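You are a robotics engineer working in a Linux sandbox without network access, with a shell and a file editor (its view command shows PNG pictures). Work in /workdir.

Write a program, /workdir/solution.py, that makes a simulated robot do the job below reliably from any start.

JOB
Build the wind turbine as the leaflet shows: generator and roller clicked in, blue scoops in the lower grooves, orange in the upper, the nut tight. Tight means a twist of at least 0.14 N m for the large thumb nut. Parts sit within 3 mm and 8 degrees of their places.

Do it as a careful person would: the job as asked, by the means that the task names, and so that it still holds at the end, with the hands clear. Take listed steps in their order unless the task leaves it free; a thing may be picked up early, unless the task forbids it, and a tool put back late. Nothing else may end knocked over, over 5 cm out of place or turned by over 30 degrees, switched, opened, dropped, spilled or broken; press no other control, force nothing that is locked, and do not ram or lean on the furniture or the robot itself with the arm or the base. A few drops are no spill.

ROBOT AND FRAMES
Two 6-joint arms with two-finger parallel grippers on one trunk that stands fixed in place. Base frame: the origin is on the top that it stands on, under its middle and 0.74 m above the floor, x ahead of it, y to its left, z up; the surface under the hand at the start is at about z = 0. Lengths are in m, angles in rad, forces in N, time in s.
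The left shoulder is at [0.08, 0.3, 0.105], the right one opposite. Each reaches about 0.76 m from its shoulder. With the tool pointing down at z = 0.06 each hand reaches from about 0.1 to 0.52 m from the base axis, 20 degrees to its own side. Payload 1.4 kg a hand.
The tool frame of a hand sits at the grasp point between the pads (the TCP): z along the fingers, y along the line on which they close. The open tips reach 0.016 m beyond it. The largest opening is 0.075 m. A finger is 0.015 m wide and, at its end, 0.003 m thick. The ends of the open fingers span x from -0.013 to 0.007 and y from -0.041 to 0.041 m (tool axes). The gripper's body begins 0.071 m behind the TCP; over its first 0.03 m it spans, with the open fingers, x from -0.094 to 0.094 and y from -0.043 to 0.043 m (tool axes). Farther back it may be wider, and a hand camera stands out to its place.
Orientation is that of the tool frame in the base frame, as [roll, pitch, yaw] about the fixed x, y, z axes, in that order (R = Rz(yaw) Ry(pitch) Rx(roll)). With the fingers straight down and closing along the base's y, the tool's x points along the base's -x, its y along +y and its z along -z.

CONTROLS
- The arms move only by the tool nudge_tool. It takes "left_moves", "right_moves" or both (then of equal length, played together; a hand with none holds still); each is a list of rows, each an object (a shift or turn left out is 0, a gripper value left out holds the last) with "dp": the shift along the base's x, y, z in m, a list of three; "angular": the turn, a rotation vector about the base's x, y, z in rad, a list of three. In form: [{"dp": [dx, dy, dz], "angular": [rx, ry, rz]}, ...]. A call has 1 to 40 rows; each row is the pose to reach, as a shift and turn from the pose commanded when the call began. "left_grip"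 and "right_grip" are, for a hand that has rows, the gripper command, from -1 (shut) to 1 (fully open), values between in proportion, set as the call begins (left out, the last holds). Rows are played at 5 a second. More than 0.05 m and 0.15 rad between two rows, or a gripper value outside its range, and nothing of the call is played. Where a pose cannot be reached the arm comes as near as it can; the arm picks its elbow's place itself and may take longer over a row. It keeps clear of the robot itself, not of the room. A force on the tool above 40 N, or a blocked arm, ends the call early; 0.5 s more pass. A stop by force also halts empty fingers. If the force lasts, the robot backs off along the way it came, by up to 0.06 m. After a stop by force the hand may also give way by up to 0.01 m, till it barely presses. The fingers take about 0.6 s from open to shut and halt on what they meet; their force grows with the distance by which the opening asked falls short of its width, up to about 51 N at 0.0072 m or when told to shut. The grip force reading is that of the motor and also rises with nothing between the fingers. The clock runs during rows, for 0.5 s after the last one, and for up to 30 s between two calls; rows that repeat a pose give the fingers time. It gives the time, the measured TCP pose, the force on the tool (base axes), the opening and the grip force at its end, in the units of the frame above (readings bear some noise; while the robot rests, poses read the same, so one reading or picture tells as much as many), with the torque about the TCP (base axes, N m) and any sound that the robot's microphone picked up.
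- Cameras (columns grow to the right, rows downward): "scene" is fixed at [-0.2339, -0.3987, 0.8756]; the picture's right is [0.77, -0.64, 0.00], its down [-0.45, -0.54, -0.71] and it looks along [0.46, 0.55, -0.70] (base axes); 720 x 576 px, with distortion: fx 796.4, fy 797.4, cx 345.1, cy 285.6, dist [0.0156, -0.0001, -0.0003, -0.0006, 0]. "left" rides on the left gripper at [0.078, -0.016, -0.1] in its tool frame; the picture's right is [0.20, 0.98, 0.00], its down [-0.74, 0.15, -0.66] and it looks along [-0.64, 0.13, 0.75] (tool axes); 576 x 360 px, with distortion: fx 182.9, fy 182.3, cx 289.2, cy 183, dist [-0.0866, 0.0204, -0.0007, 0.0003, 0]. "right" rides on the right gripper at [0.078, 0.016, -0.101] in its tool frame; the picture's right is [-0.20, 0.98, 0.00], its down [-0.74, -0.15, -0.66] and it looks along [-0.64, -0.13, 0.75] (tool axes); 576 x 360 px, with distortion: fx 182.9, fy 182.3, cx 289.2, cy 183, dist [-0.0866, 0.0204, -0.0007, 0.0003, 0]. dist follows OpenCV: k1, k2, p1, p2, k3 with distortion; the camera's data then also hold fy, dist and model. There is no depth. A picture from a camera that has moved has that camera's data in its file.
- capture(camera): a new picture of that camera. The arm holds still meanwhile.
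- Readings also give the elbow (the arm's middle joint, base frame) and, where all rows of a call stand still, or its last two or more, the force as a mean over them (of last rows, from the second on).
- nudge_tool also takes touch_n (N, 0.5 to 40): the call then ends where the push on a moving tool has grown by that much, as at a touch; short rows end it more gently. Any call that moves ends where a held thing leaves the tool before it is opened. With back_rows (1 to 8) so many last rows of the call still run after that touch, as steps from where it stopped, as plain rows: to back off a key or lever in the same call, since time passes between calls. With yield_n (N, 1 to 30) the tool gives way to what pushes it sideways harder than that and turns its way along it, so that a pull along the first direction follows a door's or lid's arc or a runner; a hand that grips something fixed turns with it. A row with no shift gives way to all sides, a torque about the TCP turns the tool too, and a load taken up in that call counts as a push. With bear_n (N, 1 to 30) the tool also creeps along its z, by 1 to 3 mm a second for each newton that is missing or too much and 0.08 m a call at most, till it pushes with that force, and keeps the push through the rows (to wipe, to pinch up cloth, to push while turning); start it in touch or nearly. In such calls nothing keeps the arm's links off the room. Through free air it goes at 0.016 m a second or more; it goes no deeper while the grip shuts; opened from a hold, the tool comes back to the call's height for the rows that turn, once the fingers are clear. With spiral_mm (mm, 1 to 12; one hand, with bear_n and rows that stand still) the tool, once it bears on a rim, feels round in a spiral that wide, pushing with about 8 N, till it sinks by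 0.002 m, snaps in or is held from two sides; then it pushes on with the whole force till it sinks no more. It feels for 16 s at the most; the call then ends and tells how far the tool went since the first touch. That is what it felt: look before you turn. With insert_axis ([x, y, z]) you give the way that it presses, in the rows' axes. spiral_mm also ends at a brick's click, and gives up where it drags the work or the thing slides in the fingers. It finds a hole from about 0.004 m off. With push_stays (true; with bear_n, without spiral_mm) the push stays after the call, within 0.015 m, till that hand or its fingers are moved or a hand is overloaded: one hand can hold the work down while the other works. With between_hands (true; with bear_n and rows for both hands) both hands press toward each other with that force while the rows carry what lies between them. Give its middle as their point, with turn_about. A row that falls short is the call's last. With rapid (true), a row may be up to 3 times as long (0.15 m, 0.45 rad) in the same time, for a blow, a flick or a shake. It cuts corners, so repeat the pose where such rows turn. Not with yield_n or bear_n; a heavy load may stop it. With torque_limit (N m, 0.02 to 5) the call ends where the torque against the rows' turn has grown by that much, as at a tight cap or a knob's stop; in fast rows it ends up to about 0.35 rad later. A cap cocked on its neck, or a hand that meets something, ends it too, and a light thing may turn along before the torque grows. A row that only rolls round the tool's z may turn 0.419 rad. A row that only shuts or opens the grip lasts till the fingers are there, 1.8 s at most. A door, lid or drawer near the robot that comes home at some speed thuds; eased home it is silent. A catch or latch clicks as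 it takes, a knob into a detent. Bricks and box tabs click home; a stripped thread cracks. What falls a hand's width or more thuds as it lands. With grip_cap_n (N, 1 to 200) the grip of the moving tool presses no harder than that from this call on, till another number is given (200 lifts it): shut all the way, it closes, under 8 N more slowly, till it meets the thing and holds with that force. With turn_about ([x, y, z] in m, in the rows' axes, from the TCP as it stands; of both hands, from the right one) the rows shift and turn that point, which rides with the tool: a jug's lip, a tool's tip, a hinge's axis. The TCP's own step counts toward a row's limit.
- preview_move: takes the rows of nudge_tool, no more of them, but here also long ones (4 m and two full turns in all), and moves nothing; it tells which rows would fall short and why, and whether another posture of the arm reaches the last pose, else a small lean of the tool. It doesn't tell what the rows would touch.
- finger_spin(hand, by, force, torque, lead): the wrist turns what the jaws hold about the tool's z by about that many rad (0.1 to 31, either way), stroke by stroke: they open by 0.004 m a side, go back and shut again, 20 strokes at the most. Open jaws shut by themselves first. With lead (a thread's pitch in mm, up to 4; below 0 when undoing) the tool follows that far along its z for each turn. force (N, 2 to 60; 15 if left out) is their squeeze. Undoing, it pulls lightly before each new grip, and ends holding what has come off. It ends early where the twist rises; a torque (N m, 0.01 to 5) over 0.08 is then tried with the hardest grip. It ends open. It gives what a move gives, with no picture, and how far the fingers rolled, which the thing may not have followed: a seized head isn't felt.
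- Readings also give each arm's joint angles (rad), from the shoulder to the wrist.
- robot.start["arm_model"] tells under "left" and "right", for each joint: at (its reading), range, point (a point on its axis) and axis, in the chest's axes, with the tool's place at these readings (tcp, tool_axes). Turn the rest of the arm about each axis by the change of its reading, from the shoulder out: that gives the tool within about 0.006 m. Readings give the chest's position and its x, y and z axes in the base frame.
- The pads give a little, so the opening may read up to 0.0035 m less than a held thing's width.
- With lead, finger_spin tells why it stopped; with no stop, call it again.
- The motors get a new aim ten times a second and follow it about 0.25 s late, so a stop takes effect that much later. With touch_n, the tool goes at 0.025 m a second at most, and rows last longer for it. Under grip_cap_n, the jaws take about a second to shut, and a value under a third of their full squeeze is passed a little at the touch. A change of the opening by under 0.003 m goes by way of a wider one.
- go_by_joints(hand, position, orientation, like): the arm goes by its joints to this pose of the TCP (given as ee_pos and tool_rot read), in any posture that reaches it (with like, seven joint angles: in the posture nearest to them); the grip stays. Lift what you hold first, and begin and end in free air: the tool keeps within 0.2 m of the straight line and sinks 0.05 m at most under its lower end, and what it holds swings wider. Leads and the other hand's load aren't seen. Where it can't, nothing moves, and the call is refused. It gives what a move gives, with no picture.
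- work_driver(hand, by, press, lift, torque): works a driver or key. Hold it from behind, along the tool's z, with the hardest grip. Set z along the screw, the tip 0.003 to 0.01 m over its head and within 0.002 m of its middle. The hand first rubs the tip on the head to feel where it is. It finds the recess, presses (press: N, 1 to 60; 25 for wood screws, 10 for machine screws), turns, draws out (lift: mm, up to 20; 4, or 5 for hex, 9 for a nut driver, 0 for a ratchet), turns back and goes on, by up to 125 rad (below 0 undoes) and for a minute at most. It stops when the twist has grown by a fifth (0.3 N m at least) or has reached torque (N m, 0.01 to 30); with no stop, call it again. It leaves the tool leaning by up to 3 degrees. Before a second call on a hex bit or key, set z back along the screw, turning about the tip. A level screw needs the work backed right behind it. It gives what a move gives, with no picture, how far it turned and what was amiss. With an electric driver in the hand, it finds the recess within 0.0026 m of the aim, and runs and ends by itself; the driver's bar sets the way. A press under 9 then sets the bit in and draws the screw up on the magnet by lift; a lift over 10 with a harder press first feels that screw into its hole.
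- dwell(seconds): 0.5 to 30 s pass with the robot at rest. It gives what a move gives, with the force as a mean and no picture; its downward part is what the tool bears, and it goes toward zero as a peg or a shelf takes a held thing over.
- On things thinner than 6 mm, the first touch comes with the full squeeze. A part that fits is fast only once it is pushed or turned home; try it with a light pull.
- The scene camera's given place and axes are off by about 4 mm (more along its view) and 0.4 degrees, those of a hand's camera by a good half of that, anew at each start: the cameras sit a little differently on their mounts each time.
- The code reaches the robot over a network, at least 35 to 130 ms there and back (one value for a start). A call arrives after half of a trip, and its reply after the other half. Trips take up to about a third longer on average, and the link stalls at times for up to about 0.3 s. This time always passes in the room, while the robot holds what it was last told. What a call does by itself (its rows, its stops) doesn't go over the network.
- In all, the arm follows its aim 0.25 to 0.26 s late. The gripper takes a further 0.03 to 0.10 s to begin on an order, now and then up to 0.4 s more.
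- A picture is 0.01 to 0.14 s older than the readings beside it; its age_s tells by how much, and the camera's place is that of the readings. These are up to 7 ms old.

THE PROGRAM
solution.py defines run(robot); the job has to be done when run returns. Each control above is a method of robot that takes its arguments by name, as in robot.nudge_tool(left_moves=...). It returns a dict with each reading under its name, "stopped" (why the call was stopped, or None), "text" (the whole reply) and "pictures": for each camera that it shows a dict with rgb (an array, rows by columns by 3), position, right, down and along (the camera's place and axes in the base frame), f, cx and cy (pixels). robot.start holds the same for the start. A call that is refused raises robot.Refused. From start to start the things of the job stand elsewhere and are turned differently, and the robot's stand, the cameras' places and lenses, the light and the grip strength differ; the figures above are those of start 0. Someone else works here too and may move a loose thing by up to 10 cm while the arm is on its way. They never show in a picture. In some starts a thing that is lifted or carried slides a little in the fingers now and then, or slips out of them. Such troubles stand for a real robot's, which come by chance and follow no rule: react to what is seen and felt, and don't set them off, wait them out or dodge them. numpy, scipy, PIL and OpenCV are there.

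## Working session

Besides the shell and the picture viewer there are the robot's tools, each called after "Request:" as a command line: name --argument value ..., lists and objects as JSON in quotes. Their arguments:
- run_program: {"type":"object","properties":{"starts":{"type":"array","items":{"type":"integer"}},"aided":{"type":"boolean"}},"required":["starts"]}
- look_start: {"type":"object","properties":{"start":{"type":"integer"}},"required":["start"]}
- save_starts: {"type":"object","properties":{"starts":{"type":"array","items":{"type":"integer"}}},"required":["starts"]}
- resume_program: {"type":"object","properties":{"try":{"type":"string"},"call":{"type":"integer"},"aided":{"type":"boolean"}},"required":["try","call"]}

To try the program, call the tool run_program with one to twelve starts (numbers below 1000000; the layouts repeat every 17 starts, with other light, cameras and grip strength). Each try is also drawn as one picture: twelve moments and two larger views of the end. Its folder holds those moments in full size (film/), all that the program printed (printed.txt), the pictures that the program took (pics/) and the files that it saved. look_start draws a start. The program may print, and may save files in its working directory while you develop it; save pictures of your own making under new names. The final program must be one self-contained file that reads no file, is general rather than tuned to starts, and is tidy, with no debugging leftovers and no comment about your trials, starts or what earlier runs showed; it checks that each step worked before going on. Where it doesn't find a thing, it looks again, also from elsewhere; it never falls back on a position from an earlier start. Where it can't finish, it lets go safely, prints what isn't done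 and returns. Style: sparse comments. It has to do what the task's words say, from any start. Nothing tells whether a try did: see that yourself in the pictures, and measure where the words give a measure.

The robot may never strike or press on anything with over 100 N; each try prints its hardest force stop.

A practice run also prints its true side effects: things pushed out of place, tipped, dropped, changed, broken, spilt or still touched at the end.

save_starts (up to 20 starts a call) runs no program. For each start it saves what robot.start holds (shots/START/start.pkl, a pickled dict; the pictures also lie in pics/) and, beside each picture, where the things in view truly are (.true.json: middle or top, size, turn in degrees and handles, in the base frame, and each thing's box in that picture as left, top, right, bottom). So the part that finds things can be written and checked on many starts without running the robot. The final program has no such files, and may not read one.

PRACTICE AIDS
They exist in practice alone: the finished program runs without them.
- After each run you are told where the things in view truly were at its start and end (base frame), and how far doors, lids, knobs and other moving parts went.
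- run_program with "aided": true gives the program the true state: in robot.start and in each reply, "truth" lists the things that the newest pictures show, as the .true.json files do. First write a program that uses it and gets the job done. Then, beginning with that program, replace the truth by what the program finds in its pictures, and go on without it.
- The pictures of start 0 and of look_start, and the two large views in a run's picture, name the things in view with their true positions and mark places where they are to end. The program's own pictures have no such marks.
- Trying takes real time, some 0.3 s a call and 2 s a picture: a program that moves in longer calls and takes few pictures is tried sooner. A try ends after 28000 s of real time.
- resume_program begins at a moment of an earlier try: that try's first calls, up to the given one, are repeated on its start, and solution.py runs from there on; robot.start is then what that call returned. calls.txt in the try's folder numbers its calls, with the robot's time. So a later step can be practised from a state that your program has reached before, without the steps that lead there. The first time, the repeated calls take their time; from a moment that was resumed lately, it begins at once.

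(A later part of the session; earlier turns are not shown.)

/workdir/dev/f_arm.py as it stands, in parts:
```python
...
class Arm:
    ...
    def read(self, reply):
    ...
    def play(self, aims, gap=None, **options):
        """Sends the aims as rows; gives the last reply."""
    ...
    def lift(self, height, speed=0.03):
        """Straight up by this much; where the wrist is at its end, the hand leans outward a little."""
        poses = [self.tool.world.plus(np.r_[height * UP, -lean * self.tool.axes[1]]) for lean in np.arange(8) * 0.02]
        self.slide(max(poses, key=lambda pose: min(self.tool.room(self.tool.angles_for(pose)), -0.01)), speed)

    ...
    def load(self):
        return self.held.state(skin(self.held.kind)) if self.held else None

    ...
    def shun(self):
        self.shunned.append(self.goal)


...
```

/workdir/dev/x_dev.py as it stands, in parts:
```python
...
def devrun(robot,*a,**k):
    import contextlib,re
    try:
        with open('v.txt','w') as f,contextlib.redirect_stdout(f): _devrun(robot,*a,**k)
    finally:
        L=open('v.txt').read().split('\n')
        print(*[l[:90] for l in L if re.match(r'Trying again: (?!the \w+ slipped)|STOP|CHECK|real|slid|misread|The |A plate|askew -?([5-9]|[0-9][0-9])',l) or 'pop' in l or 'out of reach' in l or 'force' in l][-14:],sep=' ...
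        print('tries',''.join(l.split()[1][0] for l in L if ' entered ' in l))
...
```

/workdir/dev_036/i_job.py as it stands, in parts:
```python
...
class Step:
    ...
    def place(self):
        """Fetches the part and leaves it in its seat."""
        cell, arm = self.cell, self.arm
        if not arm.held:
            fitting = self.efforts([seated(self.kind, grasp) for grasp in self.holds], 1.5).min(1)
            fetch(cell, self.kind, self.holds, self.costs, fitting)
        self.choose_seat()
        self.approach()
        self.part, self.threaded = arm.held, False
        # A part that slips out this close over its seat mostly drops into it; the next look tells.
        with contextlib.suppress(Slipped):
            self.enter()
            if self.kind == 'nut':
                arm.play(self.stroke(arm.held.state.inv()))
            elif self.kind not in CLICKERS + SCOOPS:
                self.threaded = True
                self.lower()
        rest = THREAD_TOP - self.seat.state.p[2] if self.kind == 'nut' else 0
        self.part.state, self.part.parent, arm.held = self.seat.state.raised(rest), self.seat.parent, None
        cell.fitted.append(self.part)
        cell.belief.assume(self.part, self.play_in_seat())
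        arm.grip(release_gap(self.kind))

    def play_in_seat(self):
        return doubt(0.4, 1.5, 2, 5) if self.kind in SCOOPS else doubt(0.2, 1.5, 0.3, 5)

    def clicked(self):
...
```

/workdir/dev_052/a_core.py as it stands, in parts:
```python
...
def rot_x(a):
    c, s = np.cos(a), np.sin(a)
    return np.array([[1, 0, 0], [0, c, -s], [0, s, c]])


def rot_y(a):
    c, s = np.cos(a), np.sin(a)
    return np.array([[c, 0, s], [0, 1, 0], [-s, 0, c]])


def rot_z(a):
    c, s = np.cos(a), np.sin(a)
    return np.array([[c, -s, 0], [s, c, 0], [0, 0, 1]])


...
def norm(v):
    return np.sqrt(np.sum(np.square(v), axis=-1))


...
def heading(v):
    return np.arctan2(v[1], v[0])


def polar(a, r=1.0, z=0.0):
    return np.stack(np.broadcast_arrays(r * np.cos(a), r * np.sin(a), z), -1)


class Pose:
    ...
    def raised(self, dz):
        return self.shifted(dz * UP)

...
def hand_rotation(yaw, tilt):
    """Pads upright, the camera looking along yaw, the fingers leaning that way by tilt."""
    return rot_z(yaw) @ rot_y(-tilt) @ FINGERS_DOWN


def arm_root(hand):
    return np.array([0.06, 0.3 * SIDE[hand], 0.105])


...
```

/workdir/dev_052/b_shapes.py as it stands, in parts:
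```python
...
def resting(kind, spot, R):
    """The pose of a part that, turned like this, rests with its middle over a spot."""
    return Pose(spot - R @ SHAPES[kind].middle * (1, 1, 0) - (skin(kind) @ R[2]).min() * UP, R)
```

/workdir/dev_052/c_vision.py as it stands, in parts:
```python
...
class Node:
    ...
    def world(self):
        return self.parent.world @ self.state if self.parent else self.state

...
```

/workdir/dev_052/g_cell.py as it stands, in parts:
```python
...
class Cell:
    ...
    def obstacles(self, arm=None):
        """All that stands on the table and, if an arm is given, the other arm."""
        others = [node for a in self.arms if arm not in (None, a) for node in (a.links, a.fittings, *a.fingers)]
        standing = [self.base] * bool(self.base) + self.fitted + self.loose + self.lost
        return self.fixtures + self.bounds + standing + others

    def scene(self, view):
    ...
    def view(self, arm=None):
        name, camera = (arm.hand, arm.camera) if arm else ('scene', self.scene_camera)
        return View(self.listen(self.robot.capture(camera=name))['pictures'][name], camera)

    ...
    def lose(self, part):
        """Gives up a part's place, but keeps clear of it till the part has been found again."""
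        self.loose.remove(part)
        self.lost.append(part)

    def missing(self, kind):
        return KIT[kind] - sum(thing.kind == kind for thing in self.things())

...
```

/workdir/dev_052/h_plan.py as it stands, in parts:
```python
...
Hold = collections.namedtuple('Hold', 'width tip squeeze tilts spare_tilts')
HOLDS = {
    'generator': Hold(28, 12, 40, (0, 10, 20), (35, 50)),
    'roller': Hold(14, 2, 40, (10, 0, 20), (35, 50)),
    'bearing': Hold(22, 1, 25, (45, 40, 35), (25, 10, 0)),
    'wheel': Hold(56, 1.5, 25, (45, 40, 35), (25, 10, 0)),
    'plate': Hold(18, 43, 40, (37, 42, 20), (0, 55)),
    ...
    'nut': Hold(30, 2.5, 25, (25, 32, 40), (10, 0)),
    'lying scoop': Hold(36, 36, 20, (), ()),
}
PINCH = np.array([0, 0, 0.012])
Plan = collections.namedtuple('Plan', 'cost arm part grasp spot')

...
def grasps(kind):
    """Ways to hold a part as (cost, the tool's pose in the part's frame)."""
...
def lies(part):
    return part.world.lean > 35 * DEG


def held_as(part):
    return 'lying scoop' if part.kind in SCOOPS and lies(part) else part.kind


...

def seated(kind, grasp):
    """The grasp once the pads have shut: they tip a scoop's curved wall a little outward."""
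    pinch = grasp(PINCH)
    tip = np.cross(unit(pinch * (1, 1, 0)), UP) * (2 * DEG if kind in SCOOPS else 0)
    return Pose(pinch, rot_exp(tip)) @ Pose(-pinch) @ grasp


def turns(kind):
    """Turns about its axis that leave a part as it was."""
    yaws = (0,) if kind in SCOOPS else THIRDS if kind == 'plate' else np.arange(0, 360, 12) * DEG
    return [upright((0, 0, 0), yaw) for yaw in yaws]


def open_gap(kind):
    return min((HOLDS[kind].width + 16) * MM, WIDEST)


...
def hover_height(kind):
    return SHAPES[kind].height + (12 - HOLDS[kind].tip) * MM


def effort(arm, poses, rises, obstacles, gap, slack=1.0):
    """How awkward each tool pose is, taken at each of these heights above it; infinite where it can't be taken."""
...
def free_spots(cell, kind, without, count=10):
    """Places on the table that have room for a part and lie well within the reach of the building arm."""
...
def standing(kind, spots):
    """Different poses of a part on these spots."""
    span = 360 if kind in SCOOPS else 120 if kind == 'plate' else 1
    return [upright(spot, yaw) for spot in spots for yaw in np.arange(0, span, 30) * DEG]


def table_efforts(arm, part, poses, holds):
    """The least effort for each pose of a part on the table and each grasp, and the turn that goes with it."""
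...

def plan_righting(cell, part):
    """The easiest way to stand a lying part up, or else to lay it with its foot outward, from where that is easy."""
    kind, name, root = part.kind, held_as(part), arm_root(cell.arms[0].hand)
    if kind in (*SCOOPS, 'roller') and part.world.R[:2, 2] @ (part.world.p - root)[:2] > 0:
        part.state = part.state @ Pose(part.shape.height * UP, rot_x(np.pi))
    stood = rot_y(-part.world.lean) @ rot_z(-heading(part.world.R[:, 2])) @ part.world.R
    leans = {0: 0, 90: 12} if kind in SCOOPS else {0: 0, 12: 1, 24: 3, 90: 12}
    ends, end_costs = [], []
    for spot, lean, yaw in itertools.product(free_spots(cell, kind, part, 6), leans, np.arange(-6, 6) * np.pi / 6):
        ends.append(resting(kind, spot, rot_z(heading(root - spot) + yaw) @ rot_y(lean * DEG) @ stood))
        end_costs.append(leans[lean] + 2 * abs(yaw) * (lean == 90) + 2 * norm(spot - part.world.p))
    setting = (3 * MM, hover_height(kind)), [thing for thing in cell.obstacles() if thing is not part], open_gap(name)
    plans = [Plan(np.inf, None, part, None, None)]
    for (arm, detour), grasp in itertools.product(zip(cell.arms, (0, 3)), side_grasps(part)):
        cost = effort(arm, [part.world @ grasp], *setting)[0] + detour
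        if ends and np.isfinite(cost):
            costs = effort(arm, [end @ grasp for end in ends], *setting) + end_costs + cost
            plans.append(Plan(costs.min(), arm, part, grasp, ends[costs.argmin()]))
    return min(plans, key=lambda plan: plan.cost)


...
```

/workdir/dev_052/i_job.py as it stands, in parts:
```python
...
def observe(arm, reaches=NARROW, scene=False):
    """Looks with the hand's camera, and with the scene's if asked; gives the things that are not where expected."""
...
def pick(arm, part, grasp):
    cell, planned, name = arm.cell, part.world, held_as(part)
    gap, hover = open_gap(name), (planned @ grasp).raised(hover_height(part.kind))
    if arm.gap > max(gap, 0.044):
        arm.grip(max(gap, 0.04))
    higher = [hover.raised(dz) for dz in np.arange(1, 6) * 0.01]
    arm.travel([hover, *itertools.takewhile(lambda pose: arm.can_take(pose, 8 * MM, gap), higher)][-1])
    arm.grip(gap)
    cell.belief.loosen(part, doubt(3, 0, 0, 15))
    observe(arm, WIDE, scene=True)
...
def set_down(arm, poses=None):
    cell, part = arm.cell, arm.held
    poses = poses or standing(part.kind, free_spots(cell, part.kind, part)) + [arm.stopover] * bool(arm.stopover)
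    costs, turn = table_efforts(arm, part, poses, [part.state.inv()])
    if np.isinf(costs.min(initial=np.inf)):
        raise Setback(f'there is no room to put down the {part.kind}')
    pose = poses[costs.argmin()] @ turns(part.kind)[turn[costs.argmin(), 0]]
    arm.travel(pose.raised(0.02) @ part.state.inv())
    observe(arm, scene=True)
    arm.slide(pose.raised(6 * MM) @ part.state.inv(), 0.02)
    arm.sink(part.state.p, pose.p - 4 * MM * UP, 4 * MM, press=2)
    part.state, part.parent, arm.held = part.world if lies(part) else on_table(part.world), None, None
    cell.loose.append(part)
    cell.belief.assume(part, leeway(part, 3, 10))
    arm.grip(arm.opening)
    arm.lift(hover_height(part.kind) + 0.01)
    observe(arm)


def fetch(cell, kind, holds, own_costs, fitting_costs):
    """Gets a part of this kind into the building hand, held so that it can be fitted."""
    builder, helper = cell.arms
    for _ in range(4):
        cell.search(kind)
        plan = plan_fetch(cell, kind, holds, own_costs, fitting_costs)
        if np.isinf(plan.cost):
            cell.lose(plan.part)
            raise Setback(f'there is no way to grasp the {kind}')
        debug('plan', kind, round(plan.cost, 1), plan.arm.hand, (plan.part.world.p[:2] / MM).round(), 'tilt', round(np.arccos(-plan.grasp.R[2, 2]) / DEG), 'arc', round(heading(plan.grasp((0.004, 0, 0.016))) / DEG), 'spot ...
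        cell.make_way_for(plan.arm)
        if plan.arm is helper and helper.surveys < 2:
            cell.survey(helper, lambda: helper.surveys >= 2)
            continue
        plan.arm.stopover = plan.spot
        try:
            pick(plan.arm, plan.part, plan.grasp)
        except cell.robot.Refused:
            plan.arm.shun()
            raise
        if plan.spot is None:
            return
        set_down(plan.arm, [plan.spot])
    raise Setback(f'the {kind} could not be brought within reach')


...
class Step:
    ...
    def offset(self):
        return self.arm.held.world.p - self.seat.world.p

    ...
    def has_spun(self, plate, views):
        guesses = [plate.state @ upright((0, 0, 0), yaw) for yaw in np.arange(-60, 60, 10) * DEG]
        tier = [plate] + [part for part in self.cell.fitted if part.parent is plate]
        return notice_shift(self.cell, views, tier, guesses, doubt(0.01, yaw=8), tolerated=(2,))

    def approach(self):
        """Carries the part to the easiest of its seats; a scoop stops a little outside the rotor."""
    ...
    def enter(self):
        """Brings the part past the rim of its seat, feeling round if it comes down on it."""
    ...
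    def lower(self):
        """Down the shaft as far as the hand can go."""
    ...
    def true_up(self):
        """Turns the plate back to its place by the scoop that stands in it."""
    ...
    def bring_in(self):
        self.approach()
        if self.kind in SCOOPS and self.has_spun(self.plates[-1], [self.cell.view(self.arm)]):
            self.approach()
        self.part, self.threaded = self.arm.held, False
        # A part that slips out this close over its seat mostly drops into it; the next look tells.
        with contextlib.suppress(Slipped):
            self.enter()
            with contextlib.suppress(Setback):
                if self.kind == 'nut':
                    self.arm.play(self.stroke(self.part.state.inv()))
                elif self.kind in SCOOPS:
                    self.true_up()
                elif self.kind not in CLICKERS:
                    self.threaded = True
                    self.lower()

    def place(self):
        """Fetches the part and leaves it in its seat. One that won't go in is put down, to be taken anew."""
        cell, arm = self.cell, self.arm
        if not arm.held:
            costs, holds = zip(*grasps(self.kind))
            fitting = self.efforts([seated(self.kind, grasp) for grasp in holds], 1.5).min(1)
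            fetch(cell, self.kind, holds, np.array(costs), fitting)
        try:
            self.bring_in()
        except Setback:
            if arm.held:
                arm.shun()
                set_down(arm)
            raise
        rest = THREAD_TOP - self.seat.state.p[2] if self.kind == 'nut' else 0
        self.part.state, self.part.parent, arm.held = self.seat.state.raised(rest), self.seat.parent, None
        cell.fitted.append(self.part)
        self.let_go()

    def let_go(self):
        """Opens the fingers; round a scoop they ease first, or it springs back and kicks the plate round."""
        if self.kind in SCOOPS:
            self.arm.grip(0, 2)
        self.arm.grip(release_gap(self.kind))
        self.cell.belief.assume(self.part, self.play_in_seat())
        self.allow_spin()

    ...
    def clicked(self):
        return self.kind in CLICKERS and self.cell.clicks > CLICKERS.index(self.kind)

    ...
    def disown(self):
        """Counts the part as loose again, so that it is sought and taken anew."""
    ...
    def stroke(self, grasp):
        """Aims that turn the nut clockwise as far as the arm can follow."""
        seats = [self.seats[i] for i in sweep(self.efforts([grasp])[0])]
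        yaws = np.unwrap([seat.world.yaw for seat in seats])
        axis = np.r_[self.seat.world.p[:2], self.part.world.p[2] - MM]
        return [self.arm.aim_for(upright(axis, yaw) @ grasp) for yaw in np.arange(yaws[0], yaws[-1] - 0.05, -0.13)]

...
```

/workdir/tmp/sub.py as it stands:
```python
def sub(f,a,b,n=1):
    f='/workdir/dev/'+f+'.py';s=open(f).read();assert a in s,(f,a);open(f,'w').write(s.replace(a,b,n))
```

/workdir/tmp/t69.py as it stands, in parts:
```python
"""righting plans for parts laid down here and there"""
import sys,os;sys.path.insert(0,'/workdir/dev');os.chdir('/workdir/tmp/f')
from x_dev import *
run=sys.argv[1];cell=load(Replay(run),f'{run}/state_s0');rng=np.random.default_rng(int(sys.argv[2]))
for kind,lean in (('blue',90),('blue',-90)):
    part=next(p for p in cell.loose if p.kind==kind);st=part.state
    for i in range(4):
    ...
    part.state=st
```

```bash
cd /workdir && cat > tmp/ch.py <<'E'
"""python3 tmp/ch.py run name [n0 n1]: changes in the truth of named things"""
import pickle,sys,numpy as np
run,names=sys.argv[1],sys.argv[2].split(',');a,b=(map(int,sys.argv[3:5]) if len(sys.argv)>3 else (0,1e9))
f=open('/workdir/runs/'+run+'/log.pkl','rb');last={};seen={}
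while f.peek(1):
    n,name,k,r=pickle.load(f)
    for t in r.get('truth') or []:
        if any(x in t['name'] for x in names):
            key=t['name'];c=np.r_[np.array(t['centre'])*1e3,t['tilt']/3]
            if not any(np.linalg.norm(c-o)<6 for o in last.setdefault(key,[])):
                last[key].append(c)
                if a<=n<=b: print(n,name[:5],key,c[:3].round(),'yaw',t['yaw'],'tilt',t['tilt'],*[(h,(np.array(r[h+'_ee_pos'])*1e3).round()) for h in ('left','right') if h+'_ee_pos' in r])
E
python3 tmp/ch.py 052_start161 orange 0 780; grep -v sink runs/052_start161/v.txt | cut -c1-220 | sed -n '/SAVED s7/,/SAVED s9/p'; grep 'orange' runs/052_start161/v.txt | head
```

```text
1 captu orange scoop [274. 225.  26.] yaw 162.0 tilt 0
1 captu orange scoop [279.  51.  26.] yaw -86.0 tilt 0
1 captu orange scoop [553. -94.  26.] yaw 75.0 tilt 0
308 nudge orange scoop [268. 194.   9.] yaw 179.0 tilt 90 ('left', array([294., 233., 164.])) ('right', array([ 195., -646.,  203.]))
SAVED s7 at call 509 t638.9
plan blue 3.1 left [ 198. -155.] tilt 40 arc 39 spot None
  [514 t648.8] every row is in reach
closed [-0.42  0.99 -1.91] gap 4.7
  [524 t662.9] stopped in row 4 (left hand): the held thing left the tool; the commanded pose is now the measured one
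Trying again: the blue slipped out of the fingers.
  [533] found blue [ 201. -134.   17.] (-8.3 -3.4 1.3 89.5 tilt 90/89.7)
plan blue 13.4 left [ 201. -134.] tilt 65 arc -23 spot [190.  22.  18.]
Trying again: the blue is not where it was.
plan blue 7.2 right [ 200. -136.] tilt 57 arc -2 spot [178.  46.  -1.]
plan blue 7.0 right [ 201. -136.] tilt 57 arc -3 spot [178.  46.  -1.]
  [550 t724.2] every row is in reach
closed [-0.08  0.01 -0.4 ] gap 34.7
plan blue 3.2 left [179.  50.] tilt 40 arc 39 spot None
  [581] found orange [260. 182.   0.] (-2.7 -18 17 25 tilt 90/0.0)
  [582 t783.7] every row is in reach
closed [ 0.26 -0.3  -0.79] gap 4.0
  [597 t812.3] look (1072, 1155) 2.2s ODD orange(-2.7 -18 17 25 tilt 90/0.0)
[600] blue lined off 0.3 0.7 12.9 | err 0.2 -0.5 0.2 | foot 73 tilt 1 (0.4) | F -1.6 2.2 -0.6
[617] blue entered off 0.6 -0 -0.3 | err 0.3 -0.2 -0 | foot 60 tilt 1 (0.7) | F -0.4 0.6 3.6
let go blue False [ 0.19  0.21  0.59 -0.01  0.19  1.63]
askew 1 1.4
[622] done blue est -25.7 14.9 60.9 lean -0.2 -0.3 | err -0.1 -0.1 -0.1 | z 61 113 yaw 148.0 tilt 0
SAVED s8 at call 622 t836.7
plan plate 1.8 left [473. 253.] tilt 37 arc 135 spot None
  [627 t848.5] every row is in reach
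closed [-1.02  1.33 -0.51] gap 17.0
  [639 t862.1] look (317, 370) 0.4s ODD plate(-6.6 -1.6 -0.6 -0.9)
  [641 t869.0] heard: thud
The test drop 644 plate from 49 -35 227 to 153 107 28 tilt 0
Trying again: the plate slipped out of the fingers.
  [647] found plate [485. 330.   0.] (-6.4 -1.4 0 0.6)
plan plate 1.7 left [485. 330.] tilt 37 arc 0 spot None
  [652 t879.9] every row is in reach
closed [2.05 0.09 1.03] gap 17.0
[665] plate lined off -1.6 -0.4 89.7 | err -0.5 -0.4 -0.3 | foot 203 tilt 1 (0.3) | F 4.4 -0.5 4.5
[682] plate entered off -0 0.6 73.9 | err 0.1 -0.3 -0 | foot 187 tilt 1 (0.3) | F 3.3 -1.4 4.1
[688] plate lowered off -0.7 -0.2 0.3 | err -0.5 -0.1 -0.6 | foot 114 tilt 1 (0.4) | F 3.1 0.2 3.6
let go plate False [ 0.15 -0.17 -0.59  0.33  0.1   0.06]
[692] done plate est -0.2 -0.1 113.4 lean -0.3 -0.1 | err -0.3 -0.2 -0.6 | z 114 170 yaw -31.0 tilt 0
SAVED s9 at call 692 t924.1
  [2] found orange [262.  48.   0.] (-8 -2.2 -0 -0.8)
  [2] found orange [269. 232.   0.] (-5.9 -1.8 0 15.2)
  [8] found orange [555. -97.   0.] (-6.9 -0.6 -0 0.2)
  [314 t376.4] look (1229, 1383) 1.1s ODD orange(2.1 29.8 17 -16.8 tilt 90/0.0)
  [581] found orange [260. 182.   0.] (-2.7 -18 17 25 tilt 90/0.0)
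  [597 t812.3] look (1072, 1155) 2.2s ODD orange(-2.7 -18 17 25 tilt 90/0.0)
plan orange 2.6 left [264.  49.] tilt 20 arc 7 spot None
[790] orange lined off -0.4 0.4 11.5 | err -0.6 0.3 0.1 | foot 128 tilt 0 (0.6) | F 3.2 -1.2 1.1
[806] orange entered off 0.9 -0.5 -0.3 | err -0.5 -1.6 -0.7 | foot 116 tilt 1 (0.8) | F -3.7 1.5 -1.5
let go orange False [0.28 0.25 1.2  0.49 0.76 4.27]
```

```bash
cd /workdir && grep -v sink runs/052_start161/v.txt | cut -c1-220 | sed -n '/SAVED s4/,/SAVED s5/p'; for r in 159 164 167 168 169 158 160; do echo == $r; grep -v sink runs/052_start$r/v.txt | grep -v ' look ' | cut -c1-160 | tac | sed '/SAVED s/q' | tac | awk '!seen[$0]++' | head -40; done
```

```text
SAVED s4 at call 240 t293.6
plan plate 2.1 left [420. 400.] tilt 42 arc 75 spot None
  [246 t302.0] every row is in reach
closed [ 1.43  0.99 -0.  ] gap 16.1
[262] plate lined off -1.2 0.7 146 | err -1 -0.4 0.1 | foot 204 tilt 1 (0.4) | F 3.7 1.3 3
[278] plate entered off -0.6 0.3 130.2 | err -0.5 0.1 0.2 | foot 188 tilt 1 (0.3) | F 3.6 -0.3 3.3
[286] plate lowered off -0.7 -0.2 -0.6 | err -0.7 -0.2 -0.5 | foot 58 tilt 0 (0.1) | F -0.1 0.9 2.9
let go plate False [ 0.18 -0.29 -0.53  0.43 -0.16 -0.82]
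[290] done plate est -0.3 -0.2 57.5 lean -0.4 0.2 | err -0.5 -0.1 -0.5 | z 58 114 yaw 150.0 tilt 0
SAVED s5 at call 290 t347.4
== 159
SAVED s0 at call 17 t29.2
plan generator 2.3 left [185. 285.] tilt 0 arc -36 spot None
  [23 t34.8] every row is in reach
closed [ 0.45  0.   -0.2 ] gap 26.6
The test drop 38 generator from -5 -41 38 to -9 -39 36 tilt 4
Trying again: the generator slipped out of the fingers.
  [47] found generator [354. 141.  20.] (7.7 2.5 2.4 tilt 0/8.3)
plan generator 2.9 left [354. 141.] tilt 0 arc -24 spot None
  [52 t85.9] every row is in reach
Trying again: the generator is not where it was.
plan generator 13.3 left [356. 134.] tilt 50 arc -60 spot [343.  17.   0.]
  [66 t113.5] every row is in reach
  [68 t118.3] stopped in row 8 (left hand): the force on the tool passed its limit at 48 N (the readings are from after the stop); the commanded pose is now the
closed [16.09  3.57 13.45] gap 0.0
Trying again: the fingers missed the generator.
Trying again: there is no way to grasp the generator.
  [90] found generator [355. 139.  19.] (8.5 1.6 1.5 tilt 0/11.0)
  [92] found generator [355. 139.  20.] (7.6 2.2 2.5 tilt 0/12.2)
  [94] found generator [354. 141.  19.] (7.6 2.2 1.9 tilt 0/6.4)
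  [96] found generator [353. 141.  21.] (6.6 2.5 3.1 tilt 0/8.5)
  [98] found generator [350. 145.  23.] (3.7 3.8 5.3 tilt 0/6.5)
  [106] found generator [353. 142.  21.] (6.8 2.4 3.1 tilt 0/3.2)
STOPPED there is no way to grasp the generator
SAVED end at call 106 t191.0
real 359 clicks 0
== 164
SAVED s7 at call 485 t630.1
plan blue 3.1 left [371. 328.] tilt 7 arc 18 spot None
  [490 t639.7] every row is in reach
closed [-0.6   0.12 -1.98] gap 5.2
The test drop 507 blue from 38 23 80 to 37 34 92 tilt 172
Trying again: the blue slipped out of the fingers.
  [510] found blue [451. 265.  -0.] (63.5 64.5 -66 -160.6 tilt 176/0.0)
plan blue 2.9 left [451. 265.] tilt 7 arc 18 spot None
  [514] found blue [497. 198.   1.] (-3.3 -0.2 0.3 82.3 tilt 90/91.4)
Trying again: the blue is not where it was.
plan blue 15.0 left [497. 198.] tilt 91 arc -44 spot [455. 335.   0.]
  [519 t680.4] every row is in reach
closed [-1.07 -1.    3.29] gap 34.1
  [533 t698.8] stopped in row 14 (left hand): the held thing left the tool; the commanded pose is now the measured one
  [536] found blue [465. 279.  -1.] (-2.5 0.4 -1 -77.5 tilt 90/91.0)
plan blue 14.0 left [465. 279.] tilt 91 arc 29 spot [455. 335.  -1.]
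  [541 t705.6] every row is in reach
closed [-0.48 -2.45  1.29] gap 35.0
plan blue 2.4 left [454. 334.] tilt 50 arc 132 spot [429. 332.  -1.]
  [575 t740.1] every row is in reach
  [583 t749.2] stopped (left hand): the force on the tool passed its limit at 42 N (the readings are from after the stop); the commanded pose is now the measure
closed [5.91 2.05 1.63] gap 33.9
  [588 t757.5] stopped in row 7 (left hand): the held thing left the tool; the commanded pose is now the measured one
  [591] found blue [403. 229.   2.] (-5.4 0.3 1.8 140.2 tilt 90/91.2)
  [591] found orange [388. 223.  -0.] (-3.2 0.4 0 0.5)
  [591] found plate [289. 332.   0.] (-4.3 0.4 0 0.6)
plan blue 15.4 left [445. 259.] tilt 109 arc -1 spot [218. 111.  -3.]
  [596 t770.3] every row is in reach
closed [-1.71 -2.23 -0.9 ] gap 34.8
plan blue 13.5 left [218. 113.] tilt 91 arc 2 spot [218. 111.  -3.]
  [627 t811.7] every row is in reach
closed [-0.53 -2.03  1.95] gap 34.6
plan blue 13.5 left [218. 111.] tilt 90 arc 22 spot [218. 111.  -2.]
  [659 t843.2] every row is in reach
closed [-0.51 -1.07  0.8 ] gap 35.1
plan blue 13.4 left [217. 112.] tilt 90 arc 55 spot [218. 111.   1.]
  [687 t872.3] every row is in reach
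closed [-0.68  4.4   2.11] gap 34.4
Trying again: the blue could not be brought within reach.
plan blue 13.3 left [220. 115.] tilt 89 arc 63 spot [218. 111.   2.]
== 167
SAVED s6 at call 308 t376.3
plan blue 2.8 left [226. -74.] tilt 7 arc 18 spot None
  [313 t386.6] every row is in reach
closed [ 1.12 -0.13  0.24] gap 3.8
The test drop 331 blue from -5 -43 80 to -24 -107 9 tilt 90
Trying again: the blue slipped out of the fingers.
  [334] found blue [242.  17.  25.] (-3.7 -5.3 7.5 106.9 tilt 90/88.1)
plan blue 15.0 left [293.   6.] tilt 92 arc -3 spot [124.  62.  18.]
Trying again: the blue is not where it was.
Trying again: there is no way to grasp the blue.
  [340] found blue [297.  10.  19.] (0.7 -0.4 1.5 -85.2 tilt 90/89.6)
  [342] found blue [244.  20.  23.] (-1.3 -0.6 4.3 -71.2 tilt 90/90.8)
  [344] found blue [297.  10.  19.] (0.8 -0.6 1 -92.3 tilt 90/90.1)
  [346] found blue [297.  10.  20.] (0.5 -0.6 2.2 -73.5 tilt 90/89.2)
  [348] found blue [297.  10.  20.] (0.3 -1.3 2.5 62.9 tilt 90/88.9)
  [350] found blue [297.  10.  19.] (0.4 -1.4 1.8 75.4 tilt 90/89.2)
  [352] found blue [298.  10.  19.] (1.1 -0.5 0.8 -83.4 tilt 90/89.5)
STOPPED there is no way to grasp the blue
SAVED end at call 352 t421.7
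real 695 clicks 2
== 168
SAVED s6 at call 417 t495.3
plan blue 3.1 left [255. 252.] tilt 40 arc -36 spot None
  [422 t504.8] every row is in reach
closed [ 1.36 -0.82 -0.23] gap 4.0
The test drop 437 blue from -76 -44 80 to -96 -75 9 tilt 90
Trying again: the blue slipped out of the fingers.
  [440] found blue [255. 163.  21.] (2.8 -5.9 3.1 86.6 tilt 90/90.9)
plan blue 13.5 left [255. 163.] tilt 91 arc 8 spot [234. 126.  18.]
  [445 t538.3] every row is in reach
closed [-0.12 -0.7  -0.6 ] gap 34.4
plan blue 13.1 left [234. 125.] tilt 89 arc 5 spot [234. 126.  18.]
  [476 t573.0] every row is in reach
closed [-0.8  -1.51 -0.42] gap 34.8
plan blue 13.1 left [234. 125.] tilt 89 arc 4 spot [234. 126.  18.]
  [508 t604.8] every row is in reach
closed [-0.   -0.55 -0.52] gap 34.8
  [537 t634.8] every row is in reach
closed [-1.04 -1.72 -1.03] gap 34.4
Trying again: the blue could not be brought within reach.
plan blue 13.1 left [234. 126.] tilt 89 arc 4 spot [234. 126.  18.]
  [568 t665.7] every row is in reach
closed [-0.6  -0.04 -0.9 ] gap 34.8
plan blue 13.1 left [234. 124.] tilt 89 arc 5 spot [234. 126.  18.]
  [598 t695.5] every row is in reach
closed [-0.29 -1.1  -1.04] gap 34.8
plan blue 13.1 left [233. 125.] tilt 89 arc 4 spot [234. 126.  18.]
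  [629 t726.8] every row is in reach
closed [-0.01 -1.09 -1.53] gap 34.8
  [659 t757.2] every row is in reach
closed [-0.49 -1.04  0.53] gap 35.2
plan blue 13.1 left [233. 124.] tilt 90 arc 2 spot [234. 126.  18.]
  [688 t788.7] every row is in reach
closed [-0.07 -0.53  0.13] gap 35.2
plan blue 13.1 left [233. 124.] tilt 90 arc 4 spot [234. 126.  18.]
  [718 t819.9] every row is in reach
closed [-0.48 -0.65 -1.71] gap 34.4
plan blue 13.1 left [234. 126.] tilt 89 arc 5 spot [234. 126.  18.]
  [749 t852.0] every row is in reach
closed [ 0.34 -0.83 -0.03] gap 34.8
plan blue 13.1 left [234. 126.] tilt 89 arc 3 spot [234. 126.  18.]
== 169
SAVED s10 at call 607 t762.5
plan orange 2.4 left [422. 162.] tilt 30 arc -31 spot None
  [612 t776.0] every row is in reach
closed [ 1.38 -1.65 -0.57] gap 3.7
  [624 t795.9] heard: thud
The test drop 627 orange from 89 11 145 to -58 194 9 tilt 90
Trying again: the orange slipped out of the fingers.
  [630] found orange [272. 692.  22.] (-2 -3 5.1 -99.6 tilt 90/88.4)
plan orange 13.7 left [272. 692.] tilt 88 arc -5 spot [177. 551.  18.]
  [635 t807.4] every row is in reach
closed [-0.58 -0.24 -2.32] gap 34.6
plan orange 2.2 left [176. 552.] tilt 51 arc -5 spot [166. 527.  -1.]
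  [666 t844.9] left hand would fall short: row 1 (row 1: the arm would meet the robot's body; short by 0.013 m and 0.017 rad; no clear posture reaches the last 
Trying again: the orange is too near the robot for this grasp.
plan orange 7.0 left [177. 553.] tilt 50 arc -6 spot [166. 527.  -1.]
  [671 t849.2] left hand would fall short: row 1 (row 1: the arm would meet the robot's body; short by 0.013 m and 0.0 rad; no clear posture reaches the last po
plan orange 11.7 left [177. 553.] tilt 50 arc -6 spot [166. 527.  -1.]
  [676 t853.4] left hand would fall short: row 1 (row 1: the arm would meet the robot's body; short by 0.01 m and 0.0 rad; no clear posture reaches the last pos
plan orange 13.8 left [177. 552.] tilt 110 arc -4 spot [177. 551.  18.]
  [681 t860.7] every row is in reach
closed [ 0.07 -0.18 -1.1 ] gap 34.4
plan orange 13.9 left [176. 550.] tilt 111 arc -3 spot [177. 551.  18.]
  [712 t892.7] every row is in reach
closed [ 0.62  0.2  -0.33] gap 34.6
plan orange 13.9 left [176. 550.] tilt 111 arc -4 spot [177. 551.  18.]
  [743 t924.6] every row is in reach
closed [-0.15 -0.03 -0.53] gap 34.6
  [775 t958.0] every row is in reach
closed [ 0.02 -0.23 -0.32] gap 34.4
Trying again: the orange could not be brought within reach.
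  [806 t990.6] every row is in reach
closed [ 0.61 -0.53 -0.19] gap 34.6
  [838 t1023.4] every row is in reach
closed [-0.25  0.27 -0.53] gap 34.4
  [870 t1056.3] every row is in reach
closed [ 0.32  0.36 -1.31] gap 34.6
plan orange 13.9 left [177. 550.] tilt 111 arc -4 spot [177. 551.  18.]
  [902 t1089.5] every row is in reach
closed [-0.04  0.33 -0.32] gap 34.6
plan orange 13.8 left [176. 551.] tilt 111 arc -4 spot [177. 551.  18.]
== 158
SAVED s5 at call 292 t359.7
plan blue 1.8 left [300. -73.] tilt 40 arc -6 spot None
  [297 t368.0] every row is in reach
closed [ 0.32  0.09 -1.87] gap 4.2
The test drop 313 blue from -29 -50 107 to -133 -75 9 tilt 90
Trying again: the blue slipped out of the fingers.
  [316] found blue [190.  -9.  -1.] (0.9 -0.6 -0.3 127.3 tilt 90/88.2)
Trying again: there is no way to grasp the blue.
  [318] found blue [189.  -9.  -1.] (0.7 -0.7 0 120.3 tilt 90/88.2)
  [320] found blue [190.  -9.  -1.] (0.9 -0.5 -0.4 124.6 tilt 90/88.3)
  [322] found blue [189.  -9.  -1.] (0.6 -0.7 0.1 120.1 tilt 90/88.3)
  [324] found blue [189.  -9.  -1.] (0.6 -0.8 0.3 122.1 tilt 90/88.3)
  [326] found blue [189.  -9.  -1.] (0.6 -0.6 0.1 121.5 tilt 90/88.1)
  [328] found blue [189.  -9.  -1.] (0.7 -0.7 0 121 tilt 90/88.4)
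  [330] found blue [189.  -9.  -1.] (0.7 -0.6 -0 116.9 tilt 90/88.5)
  [332] found blue [190.  -9.  -1.] (0.8 -0.6 -0.1 124.1 tilt 90/88.3)
STOPPED there is no way to grasp the blue
SAVED end at call 332 t389.2
real 598 clicks 2
== 160
SAVED s1 at call 95 t105.8
plan roller 5.2 left [ 280. -166.] tilt 0 arc -36 spot None
  [101 t119.1] every row is in reach
closed [-0.35  0.39  0.8 ] gap 12.0
  [113 t135.0] heard: thud, thud
The test drop 116 roller from -1 -123 214 to 124 -212 6 tilt 0
Trying again: the roller slipped out of the fingers.
  [122] found roller [467. -89.   7.] (-3.1 -2.3 1.4 tilt 0/82.0)
Trying again: there is no way to grasp the roller.
  [124] found roller [467. -89.   7.] (-2.6 -2.5 1.2 tilt 0/86.1)
  [126] found roller [467. -89.   7.] (-3.1 -1.9 1.4 tilt 0/85.1)
  [128] found roller [468. -89.   7.] (-2.3 -2.5 1 tilt 0/92.7)
  [130] found roller [468. -90.   7.] (-1.9 -2.8 0.9 tilt 0/93.2)
  [132] found roller [467. -88.   7.] (-2.8 -1.8 1.5 tilt 0/85.4)
  [134] found roller [460. -99.   7.] (-2.4 -3.8 0.4 tilt 0/91.2)
  [136] found roller [463. -96.   0.] (-2.6 -4.9 -0.1)
  [141] found roller [462. -96.  -0.] (-3.9 -5.1 -0.1)
STOPPED there is no way to grasp the roller
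SAVED end at call 141 t158.0
real 265 clicks 1
```

```bash
cd /workdir && grep -v sink runs/052_start161/v.txt | cut -c1-200 | sed -n '/SAVED s5/,/SAVED s6/p' | head -12; grep -h "slipped" runs/0[34]*/v.txt runs/050*/v.txt | sort | uniq -c; ls -d runs/0[34]* runs/050* | wc -l; grep -l "slipped" runs/0[34]*/v.txt runs/050*/v.txt
```

```text
SAVED s5 at call 290 t347.4
plan blue 2.2 left [176. 102.] tilt 40 arc -6 spot None
  [295 t356.1] every row is in reach
closed [ 1.68 -0.71 -0.17] gap 3.4
The test drop 311 blue from -36 13 105 to -72 24 9 tilt 90
Trying again: the blue slipped out of the fingers.
  [314 t376.4] look (1229, 1383) 1.1s ODD orange(2.1 29.8 17 -16.8 tilt 90/0.0)
  [314] found blue [269. 221.  19.] (-5.1 -1.7 2.2 -88.5 tilt 90/89.3)
plan blue 2.7 left [269. 221.] tilt 49 arc 2 spot [359. 380.  -1.]
Trying again: the blue is not where it was.
plan blue 2.7 left [269. 222.] tilt 50 arc 2 spot [359. 380.  -1.]
  [323 t395.1] every row is in reach
      4 Trying again: the generator slipped out of the fingers.
      2 Trying again: the plate slipped out of the fingers.
      1 Trying again: the wheel slipped out of the fingers.
104
runs/035_start5/v.txt
runs/037_start15/v.txt
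runs/037_start31/v.txt
runs/043_start113/v.txt
runs/044_start132/v.txt
runs/050_start147/v.txt
runs/050_start149/v.txt
```

```bash
cd /workdir && python3 - <<'E'
import glob,numpy as np
m=[];
for f in glob.glob('runs/04*/v.txt')+glob.glob('runs/05*/v.txt'):
    for l in open(f):
        if l.startswith('   sink') and len(l.split())>4:
            v=list(map(float,l.split()[1:]));m.append((max(v[:4]),f,v[:8]))
m.sort(reverse=True);print(len(m));[print(x) for x in m[:14]]
E
cat > tmp/e2.py <<'E'
from sub import sub
sub('h_plan','''    'lying scoop': Hold(36, 36, 20, (), ()),
''','''    'scoop across': Hold(36, 36, 20, (), ()),
    'scoop endwise': Hold(52, 26, 20, (), ()),
''')
sub('h_plan','''Plan = collections.namedtuple('Plan', 'cost arm part grasp spot')''','''Plan = collections.namedtuple('Plan', 'cost part arm grasp spot', defaults=[None] * 3)''')
s=open('/workdir/dev/h_plan.py').read()
a=s.index('def held_as(part)');b=s.index('def seated(')
s=s[:a]+'''def held_as(part, grasp):
    if part.kind in SCOOPS and lies(part):
        return 'scoop endwise' if abs(grasp.R[2, 1]) > 0.7 else 'scoop across'
    return part.kind


def side_grasps(part):
    """Ways to hold a lying part: across its axis and, a scoop, also by its ends."""
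    pinches = [((0, 0, HOLDS[part.kind].tip + 4.5), 0)]
    if part.kind in SCOOPS:
        walls = [point for point in polar(np.array([-1.2, 0, 1.2]), 15, 26) if part.world.R[2, 0] * (point[0] - 9) > 0]
        pinches = [((4.5, 0, 40.5), 0), ((4.5, 0, 14), 0)] + [(point, np.pi / 2) for point in walls]
    for (pinch, yaw), side, tilt in itertools.product(pinches, (0, np.pi), (-40, -32, -20, 0, 25, 40, 48)):
        R = hand_rotation(heading(part.world.R[:, 2]) + yaw + side, tilt * DEG)
        if not yaw or abs(tilt) < 30:
            yield part.world.inv() @ Pose(part.world(MM * np.array(pinch)) - R @ PINCH, R)


'''+s[b:]
a=s.index('def plan_righting(')
s=s[:a]+'''def cheapest(plans):
    return min(plans, key=lambda plan: plan.cost)


def plan_righting(cell, part):
    """The easiest way to stand a lying part up, or else to lay it where that can be done next."""
    kind, root = part.kind, arm_root(cell.arms[0].hand)
    if kind in (*SCOOPS, 'roller') and part.world.R[:2, 2] @ (part.world.p - root)[:2] > 0:
        part.state = part.state @ Pose(part.shape.height * UP, rot_x(np.pi))
    stood = rot_y(-part.world.lean) @ rot_z(-heading(part.world.R[:, 2])) @ part.world.R
    leans = {0: 0, 90: 8} if kind in SCOOPS else {0: 0, 12: 1, 24: 3, 90: 8}
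    poses, pose_costs = [part.world], [np.inf]
    for spot, lean, yaw in itertools.product(free_spots(cell, kind, part, 6), leans, np.arange(-6, 6) * np.pi / 6):
        poses.append(resting(kind, spot, rot_z(heading(root - spot) + yaw) @ rot_y(lean * DEG) @ stood))
        pose_costs.append(leans[lean] + 2 * abs(yaw) * (lean == 90) + 2 * norm(spot - part.world.p))
    ways = list(itertools.product(cell.arms, side_grasps(part)))
    setting = (3 * MM, hover_height(kind)), [thing for thing in cell.obstacles() if thing is not part]
    efforts = np.array([effort(arm, [pose @ grasp for pose in poses], *setting, open_gap(held_as(part, grasp)))
                        + 1.5 * cell.arms.index(arm) for arm, grasp in ways])
    lying = np.array([pose.lean > 35 * DEG for pose in poses])
    onward = (efforts + np.where(lying, np.inf, efforts + pose_costs).min(1, keepdims=True)).min(0)
    totals = efforts[:, :1] + efforts + pose_costs + np.where(lying, onward, 0)
    way, end = np.unravel_index(totals.argmin(), totals.shape)
    return Plan(totals.min(), part, *ways[way], poses[end])


def plan_relay(arm, part, poses, onward_costs):
    """The easiest way for an arm to move a standing part to one of these poses."""
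    own_costs, holds = zip(*grasps(part.kind))
    (costs,), (turn,) = table_efforts(arm, part, [part.world], holds)
    if not poses or np.isinf(costs.min()):
        return Plan(np.inf, part)
    firsts = np.argsort(costs + 0.3 * np.minimum(own_costs, 2))[:3]
    totals = table_efforts(arm, part, poses, [holds[i] for i in firsts])[0] + costs[firsts]
    totals += (onward_costs + 2 * norm([pose.p - part.world.p for pose in poses]))[:, None]
    spot, first = np.unravel_index(totals.argmin(), totals.shape)
    return Plan(totals.min(), part, arm, turns(part.kind)[turn[firsts[first]]] @ holds[firsts[first]], poses[spot])


def plan_clearing(cell, part):
    """The easiest way to take a close neighbour away from a part that is hemmed in."""
    plans, middle = [Plan(np.inf, part)], part.world(part.shape.middle)
    for other in cell.loose:
        between = norm(other.world.p - middle) - other.shape.radius
        if other is not part and not lies(other) and between < 0.08:
            spots = [s for s in free_spots(cell, other.kind, other) if norm(s - middle) > other.shape.radius + 0.1]
            plans += [plan_relay(arm, other, standing(other.kind, spots), 100 * between) for arm in cell.arms]
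    return cheapest(plans)


def plan_fetch(cell, kind, holds, later_costs):
    """The easiest way to get a part into the building hand: at once, or by way of a spot on the table."""
    builder, plans, finals = cell.arms[0], [], np.argsort(later_costs)[:2]
    parts = [part for part in cell.loose if part.kind == kind]
    for part in parts:
        if lies(part):
            return plan_righting(cell, part)
        (costs,), (turn,) = table_efforts(builder, part, [part.world], holds)
        best = np.argmin(costs + later_costs)
        plans.append(Plan((costs + later_costs)[best], part, builder, turns(kind)[turn[best]] @ holds[best]))
    for (arm, detour), part in itertools.product(zip(cell.arms, (3, 6)), parts):
        if cheapest(plans).cost < later_costs.min() + detour + 1.5:
            break
        poses = standing(kind, free_spots(cell, kind, part))
        if poses:
            onward = table_efforts(builder, part, poses, [holds[i] for i in finals])[0] + later_costs[finals]
            plans.append(plan_relay(arm, part, poses, onward.min(1) + detour))
    return cheapest(plans)
'''
open('/workdir/dev/h_plan.py','w').write(s)
sub('i_job','part.world, held_as(part)','part.world, held_as(part, grasp)')
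sub('i_job','def fetch(cell, kind, holds, own_costs, fitting_costs)','def fetch(cell, kind, holds, later_costs)')
sub('i_job','''        plan = plan_fetch(cell, kind, holds, own_costs, fitting_costs)
        if np.isinf(plan.cost):
''','''        plan = plan_fetch(cell, kind, holds, later_costs)
        if np.isinf(plan.cost):
            plan = plan_clearing(cell, plan.part)
        if np.isinf(plan.cost):
''')
sub('i_job',"debug('plan', kind,","debug('plan', plan.part.kind,")
sub('i_job','fetch(cell, self.kind, holds, np.array(costs), fitting)','fetch(cell, self.kind, holds, costs + fitting)')
sub('i_job','''    arm.lift(hover_height(part.kind) + 0.01)
    observe(arm)
''','''    arm.lift(hover_height(part.kind) + 0.01)
    if lies(part):
        cell.lose(part)
    observe(arm)
''')
sub('i_job','''        self.approach()
        if self.kind in SCOOPS and self.has_spun(self.plates[-1], [self.cell.view(self.arm)]):
            self.approach()
        self.part, self.threaded = self.arm.held, False
        # A part that slips out this close over its seat mostly drops into it; the next look tells.
        with contextlib.suppress(Slipped):
            self.enter()
            with contextlib.suppress(Setback):
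                if self.kind == 'nut':
                    self.arm.play(self.stroke(self.part.state.inv()))
                elif self.kind in SCOOPS:
                    self.true_up()
                elif self.kind not in CLICKERS:
                    self.threaded = True
                    self.lower()
''','''        self.approach()
        if self.kind in SCOOPS and self.has_spun(self.plates[-1], [self.cell.view(self.arm)]):
            self.approach()
        self.enter()
        with contextlib.suppress(Setback):
            if self.kind == 'nut':
                self.arm.play(self.stroke(self.part.state.inv()))
            elif self.kind in SCOOPS:
                self.true_up()
            elif self.kind not in CLICKERS:
                self.threaded = True
                self.lower()
''')
sub('i_job','''        try:
            self.bring_in()
        except Setback:
            if arm.held:
                arm.shun()
                set_down(arm)
            raise
        rest = THREAD_TOP - self.seat.state.p[2] if self.kind == 'nut' else 0
        self.part.state, self.part.parent, arm.held = self.seat.state.raised(rest), self.seat.parent, None
        cell.fitted.append(self.part)
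        self.let_go()
''','''        self.part, self.threaded = arm.held, False
        try:
            self.bring_in()
        except Slipped:
            # A part that slips out right over its seat mostly drops into it; the next look tells.
            if norm(self.offset()[:2]) > 0.012:
                raise
        except Setback:
            arm.shun()
            set_down(arm)
            raise
        dropped, rest = not arm.held, THREAD_TOP - self.seat.state.p[2] if self.kind == 'nut' else 0
        self.part.state, self.part.parent, arm.held = self.seat.state.raised(rest), self.seat.parent, None
        cell.fitted.append(self.part)
        self.let_go()
        if dropped and self.kind in CLICKERS and not self.clicked():
            self.disown()
''')
sub('i_job','return self.arm.held.world.p - self.seat.world.p','return self.part.world.p - self.seat.world.p')
sub('g_cell','''        standing = [self.base] * bool(self.base) + self.fitted + self.loose + self.lost
        return self.fixtures + self.bounds + standing + others
''','''        standing = [self.base] * bool(self.base) + self.fitted + self.loose
        return self.fixtures + self.bounds + standing + [old for old in self.lost if self.missing(old.kind)] + others
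''')
E
PYTHONPATH=tmp python3 tmp/e2.py && python3 tmp/t69.py 052_start168 1
```

```text
1931
(31.4, 'runs/052_start164/v.txt', [20.2, 20.9, 25.4, 31.4, 14.7])
(30.4, 'runs/052_start164/v.txt', [18.8, 20.8, 24.9, 30.4, 15.5])
(20.1, 'runs/052_start164/v.txt', [9.9, 12.2, 15.3, 20.1, 23.0, 24.4])
(17.1, 'runs/052_start164/v.txt', [7.3, 10.6, 14.2, 17.1, 16.8])
(17.0, 'runs/052_start164/v.txt', [10.4, 11.4, 15.2, 17.0, 19.6])
(12.5, 'runs/052_start163/v.txt', [9.0, 10.4, 12.5, 10.9, 11.7])
(10.8, 'runs/052_start164/v.txt', [4.7, 6.6, 10.7, 10.8, 14.5])
(10.5, 'runs/052_start164/v.txt', [1.9, 3.8, 8.0, 10.5, 14.4])
(10.2, 'runs/052_start164/v.txt', [2.5, 2.5, 6.8, 10.2, 10.8, 15.6])
(10.0, 'runs/052_start166/v.txt', [2.8, 4.4, 6.9, 10.0, 10.8, 11.4, 13.6])
(9.8, 'runs/052_start164/v.txt', [2.1, 4.4, 6.7, 9.8, 14.8, 19.8])
(9.3, 'runs/052_start164/v.txt', [2.5, 4.7, 8.8, 9.3, 11.8])
(8.8, 'runs/043_start119/v.txt', [1.5, 2.9, 4.0, 8.8, 11.0])
(8.8, 'runs/043_start105/v.txt', [-3.1, 7.9, 8.8, 8.0, 6.1, 9.3])
blue 90 [419.  44.   0.] yaw 4 cost 2.2 left pick 48 set -42 end lean 0 3.4s
blue 90 [419.  44.   0.] yaw 160 cost 2.1 left pick 48 set -42 end lean 0 3.0s
blue 90 [419.  44.   0.] yaw -126 cost 11.8 left pick 25 set 25 end lean 90 2.9s
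blue 90 [374. 208.  15.] yaw 159 cost 11.7 left pick 25 set 25 end lean 90 3.0s
blue -90 [419.  44.   0.] yaw -67 cost 2.6 left pick 40 set -50 end lean 0 2.6s
blue -90 [419.  44.   0.] yaw -27 cost 2.5 left pick 40 set -50 end lean 0 2.7s
blue -90 [419.  44.   0.] yaw 116 cost 2.6 left pick 40 set -50 end lean 0 2.7s
blue -90 [374. 208.  15.] yaw -32 cost 13.9 left pick 0 set 0 end lean 90 2.9s
```

```bash
cd /workdir && cat > tmp/e3.py <<'E'
from sub import sub
sub('f_arm','''            if count > 3 and (forces[-1] > max(forces[:4]) + press or norm(strain) > (1.5 + 0.4 * press) * MM):
''','''            if forces[-1] > min(max(forces[:4]), 10) + press or count > 3 and norm(strain) > (1.5 + 0.4 * press) * MM:
''')
E
PYTHONPATH=tmp python3 tmp/e3.py
cat > stub_multi.py <<'E'
import sys
sys.path.insert(0, '/workdir/dev')
from x_dev import *
def run(robot):
    """resumes from whichever saved state has this time"""
    import glob,re
    for f in sorted(glob.glob('/workdir/runs/0[5-9]*/v.txt'))[::-1]:
        for tag,n,t in re.findall(r'SAVED (\w+) at call (\d+) t([\d.]+)',open(f).read())[::-1]:
            if abs(float(t)-robot.start['time'])<.3:
                state=f.split('/')[-2]+'/state_'+tag;cell=pickle.load(open('/workdir/runs/'+state+'.pkl','rb'))[0]
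                if all(norm(a.reading.p-robot.start[a.hand+'_ee_pos'])<.002 for a in cell.arms if a.hand+'_ee_pos' in robot.start):
                    print(state);return devrun(robot,state=state,upto=len(cell.fitted)+1)
    print('no state',robot.start['time'])
E
cp stub_multi.py solution.py; for r in 158 160 161 162 167 168 169 164; do echo $r $(grep SAVED runs/052_start$r/v.txt | tail -1); done; python3 - <<'E'
import pickle
f=open('/workdir/runs/052_start162/log.pkl','rb')
while f.peek(1):
    n,name,k,r=pickle.load(f)
    if n==144: print(name,r.keys())
E
```

```text
158 SAVED end at call 332 t389.2
160 SAVED end at call 141 t158.0
161 SAVED end at call 1142 t1824.2
162 SAVED end at call 144 t174.9
167 SAVED end at call 352 t421.7
168 SAVED end at call 1520 t1648.8
169 SAVED end at call 1424 t1637.2
164 SAVED end at call 955 t1144.6
capture dict_keys(['stopped', 'text', 'taken', 'truth', 'pictures'])
```

```bash
cd /workdir && python3 - <<'E'
import pickle,glob
f=open('/workdir/runs/052_start162/log.pkl','rb')
while f.peek(1):
    n,name,k,r=pickle.load(f)
    if n==144: print(r['taken'],r['text'][:300])
for p in sorted(glob.glob('runs/051*/start.pkl')):
    n,s=pickle.load(open(p,'rb'));print(p,n,s.keys(),s.get('time'))
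E
```

```text
 taken
runs/051_start147/start.pkl 17 dict_keys(['stopped', 'text', 'time', 'left_ee_pos', 'left_tool_rot', 'left_contact_force', 'left_mean force', 'left_wrist_torque', 'left_finger_gap', 'left_grip_force', 'left_joint angles', 'left_elbow', 'right_ee_pos', 'right_tool_rot', 'right_contact_force', 'right_mean force', 'right_wrist_torque', 'right_finger_gap', 'right_grip_force', 'right_joint angles', 'right_elbow', "left joints allow a turn about the tool's z of", 'chest position', 'chest axes', 'truth', 'pictures', 'arm_model']) 78.4
```

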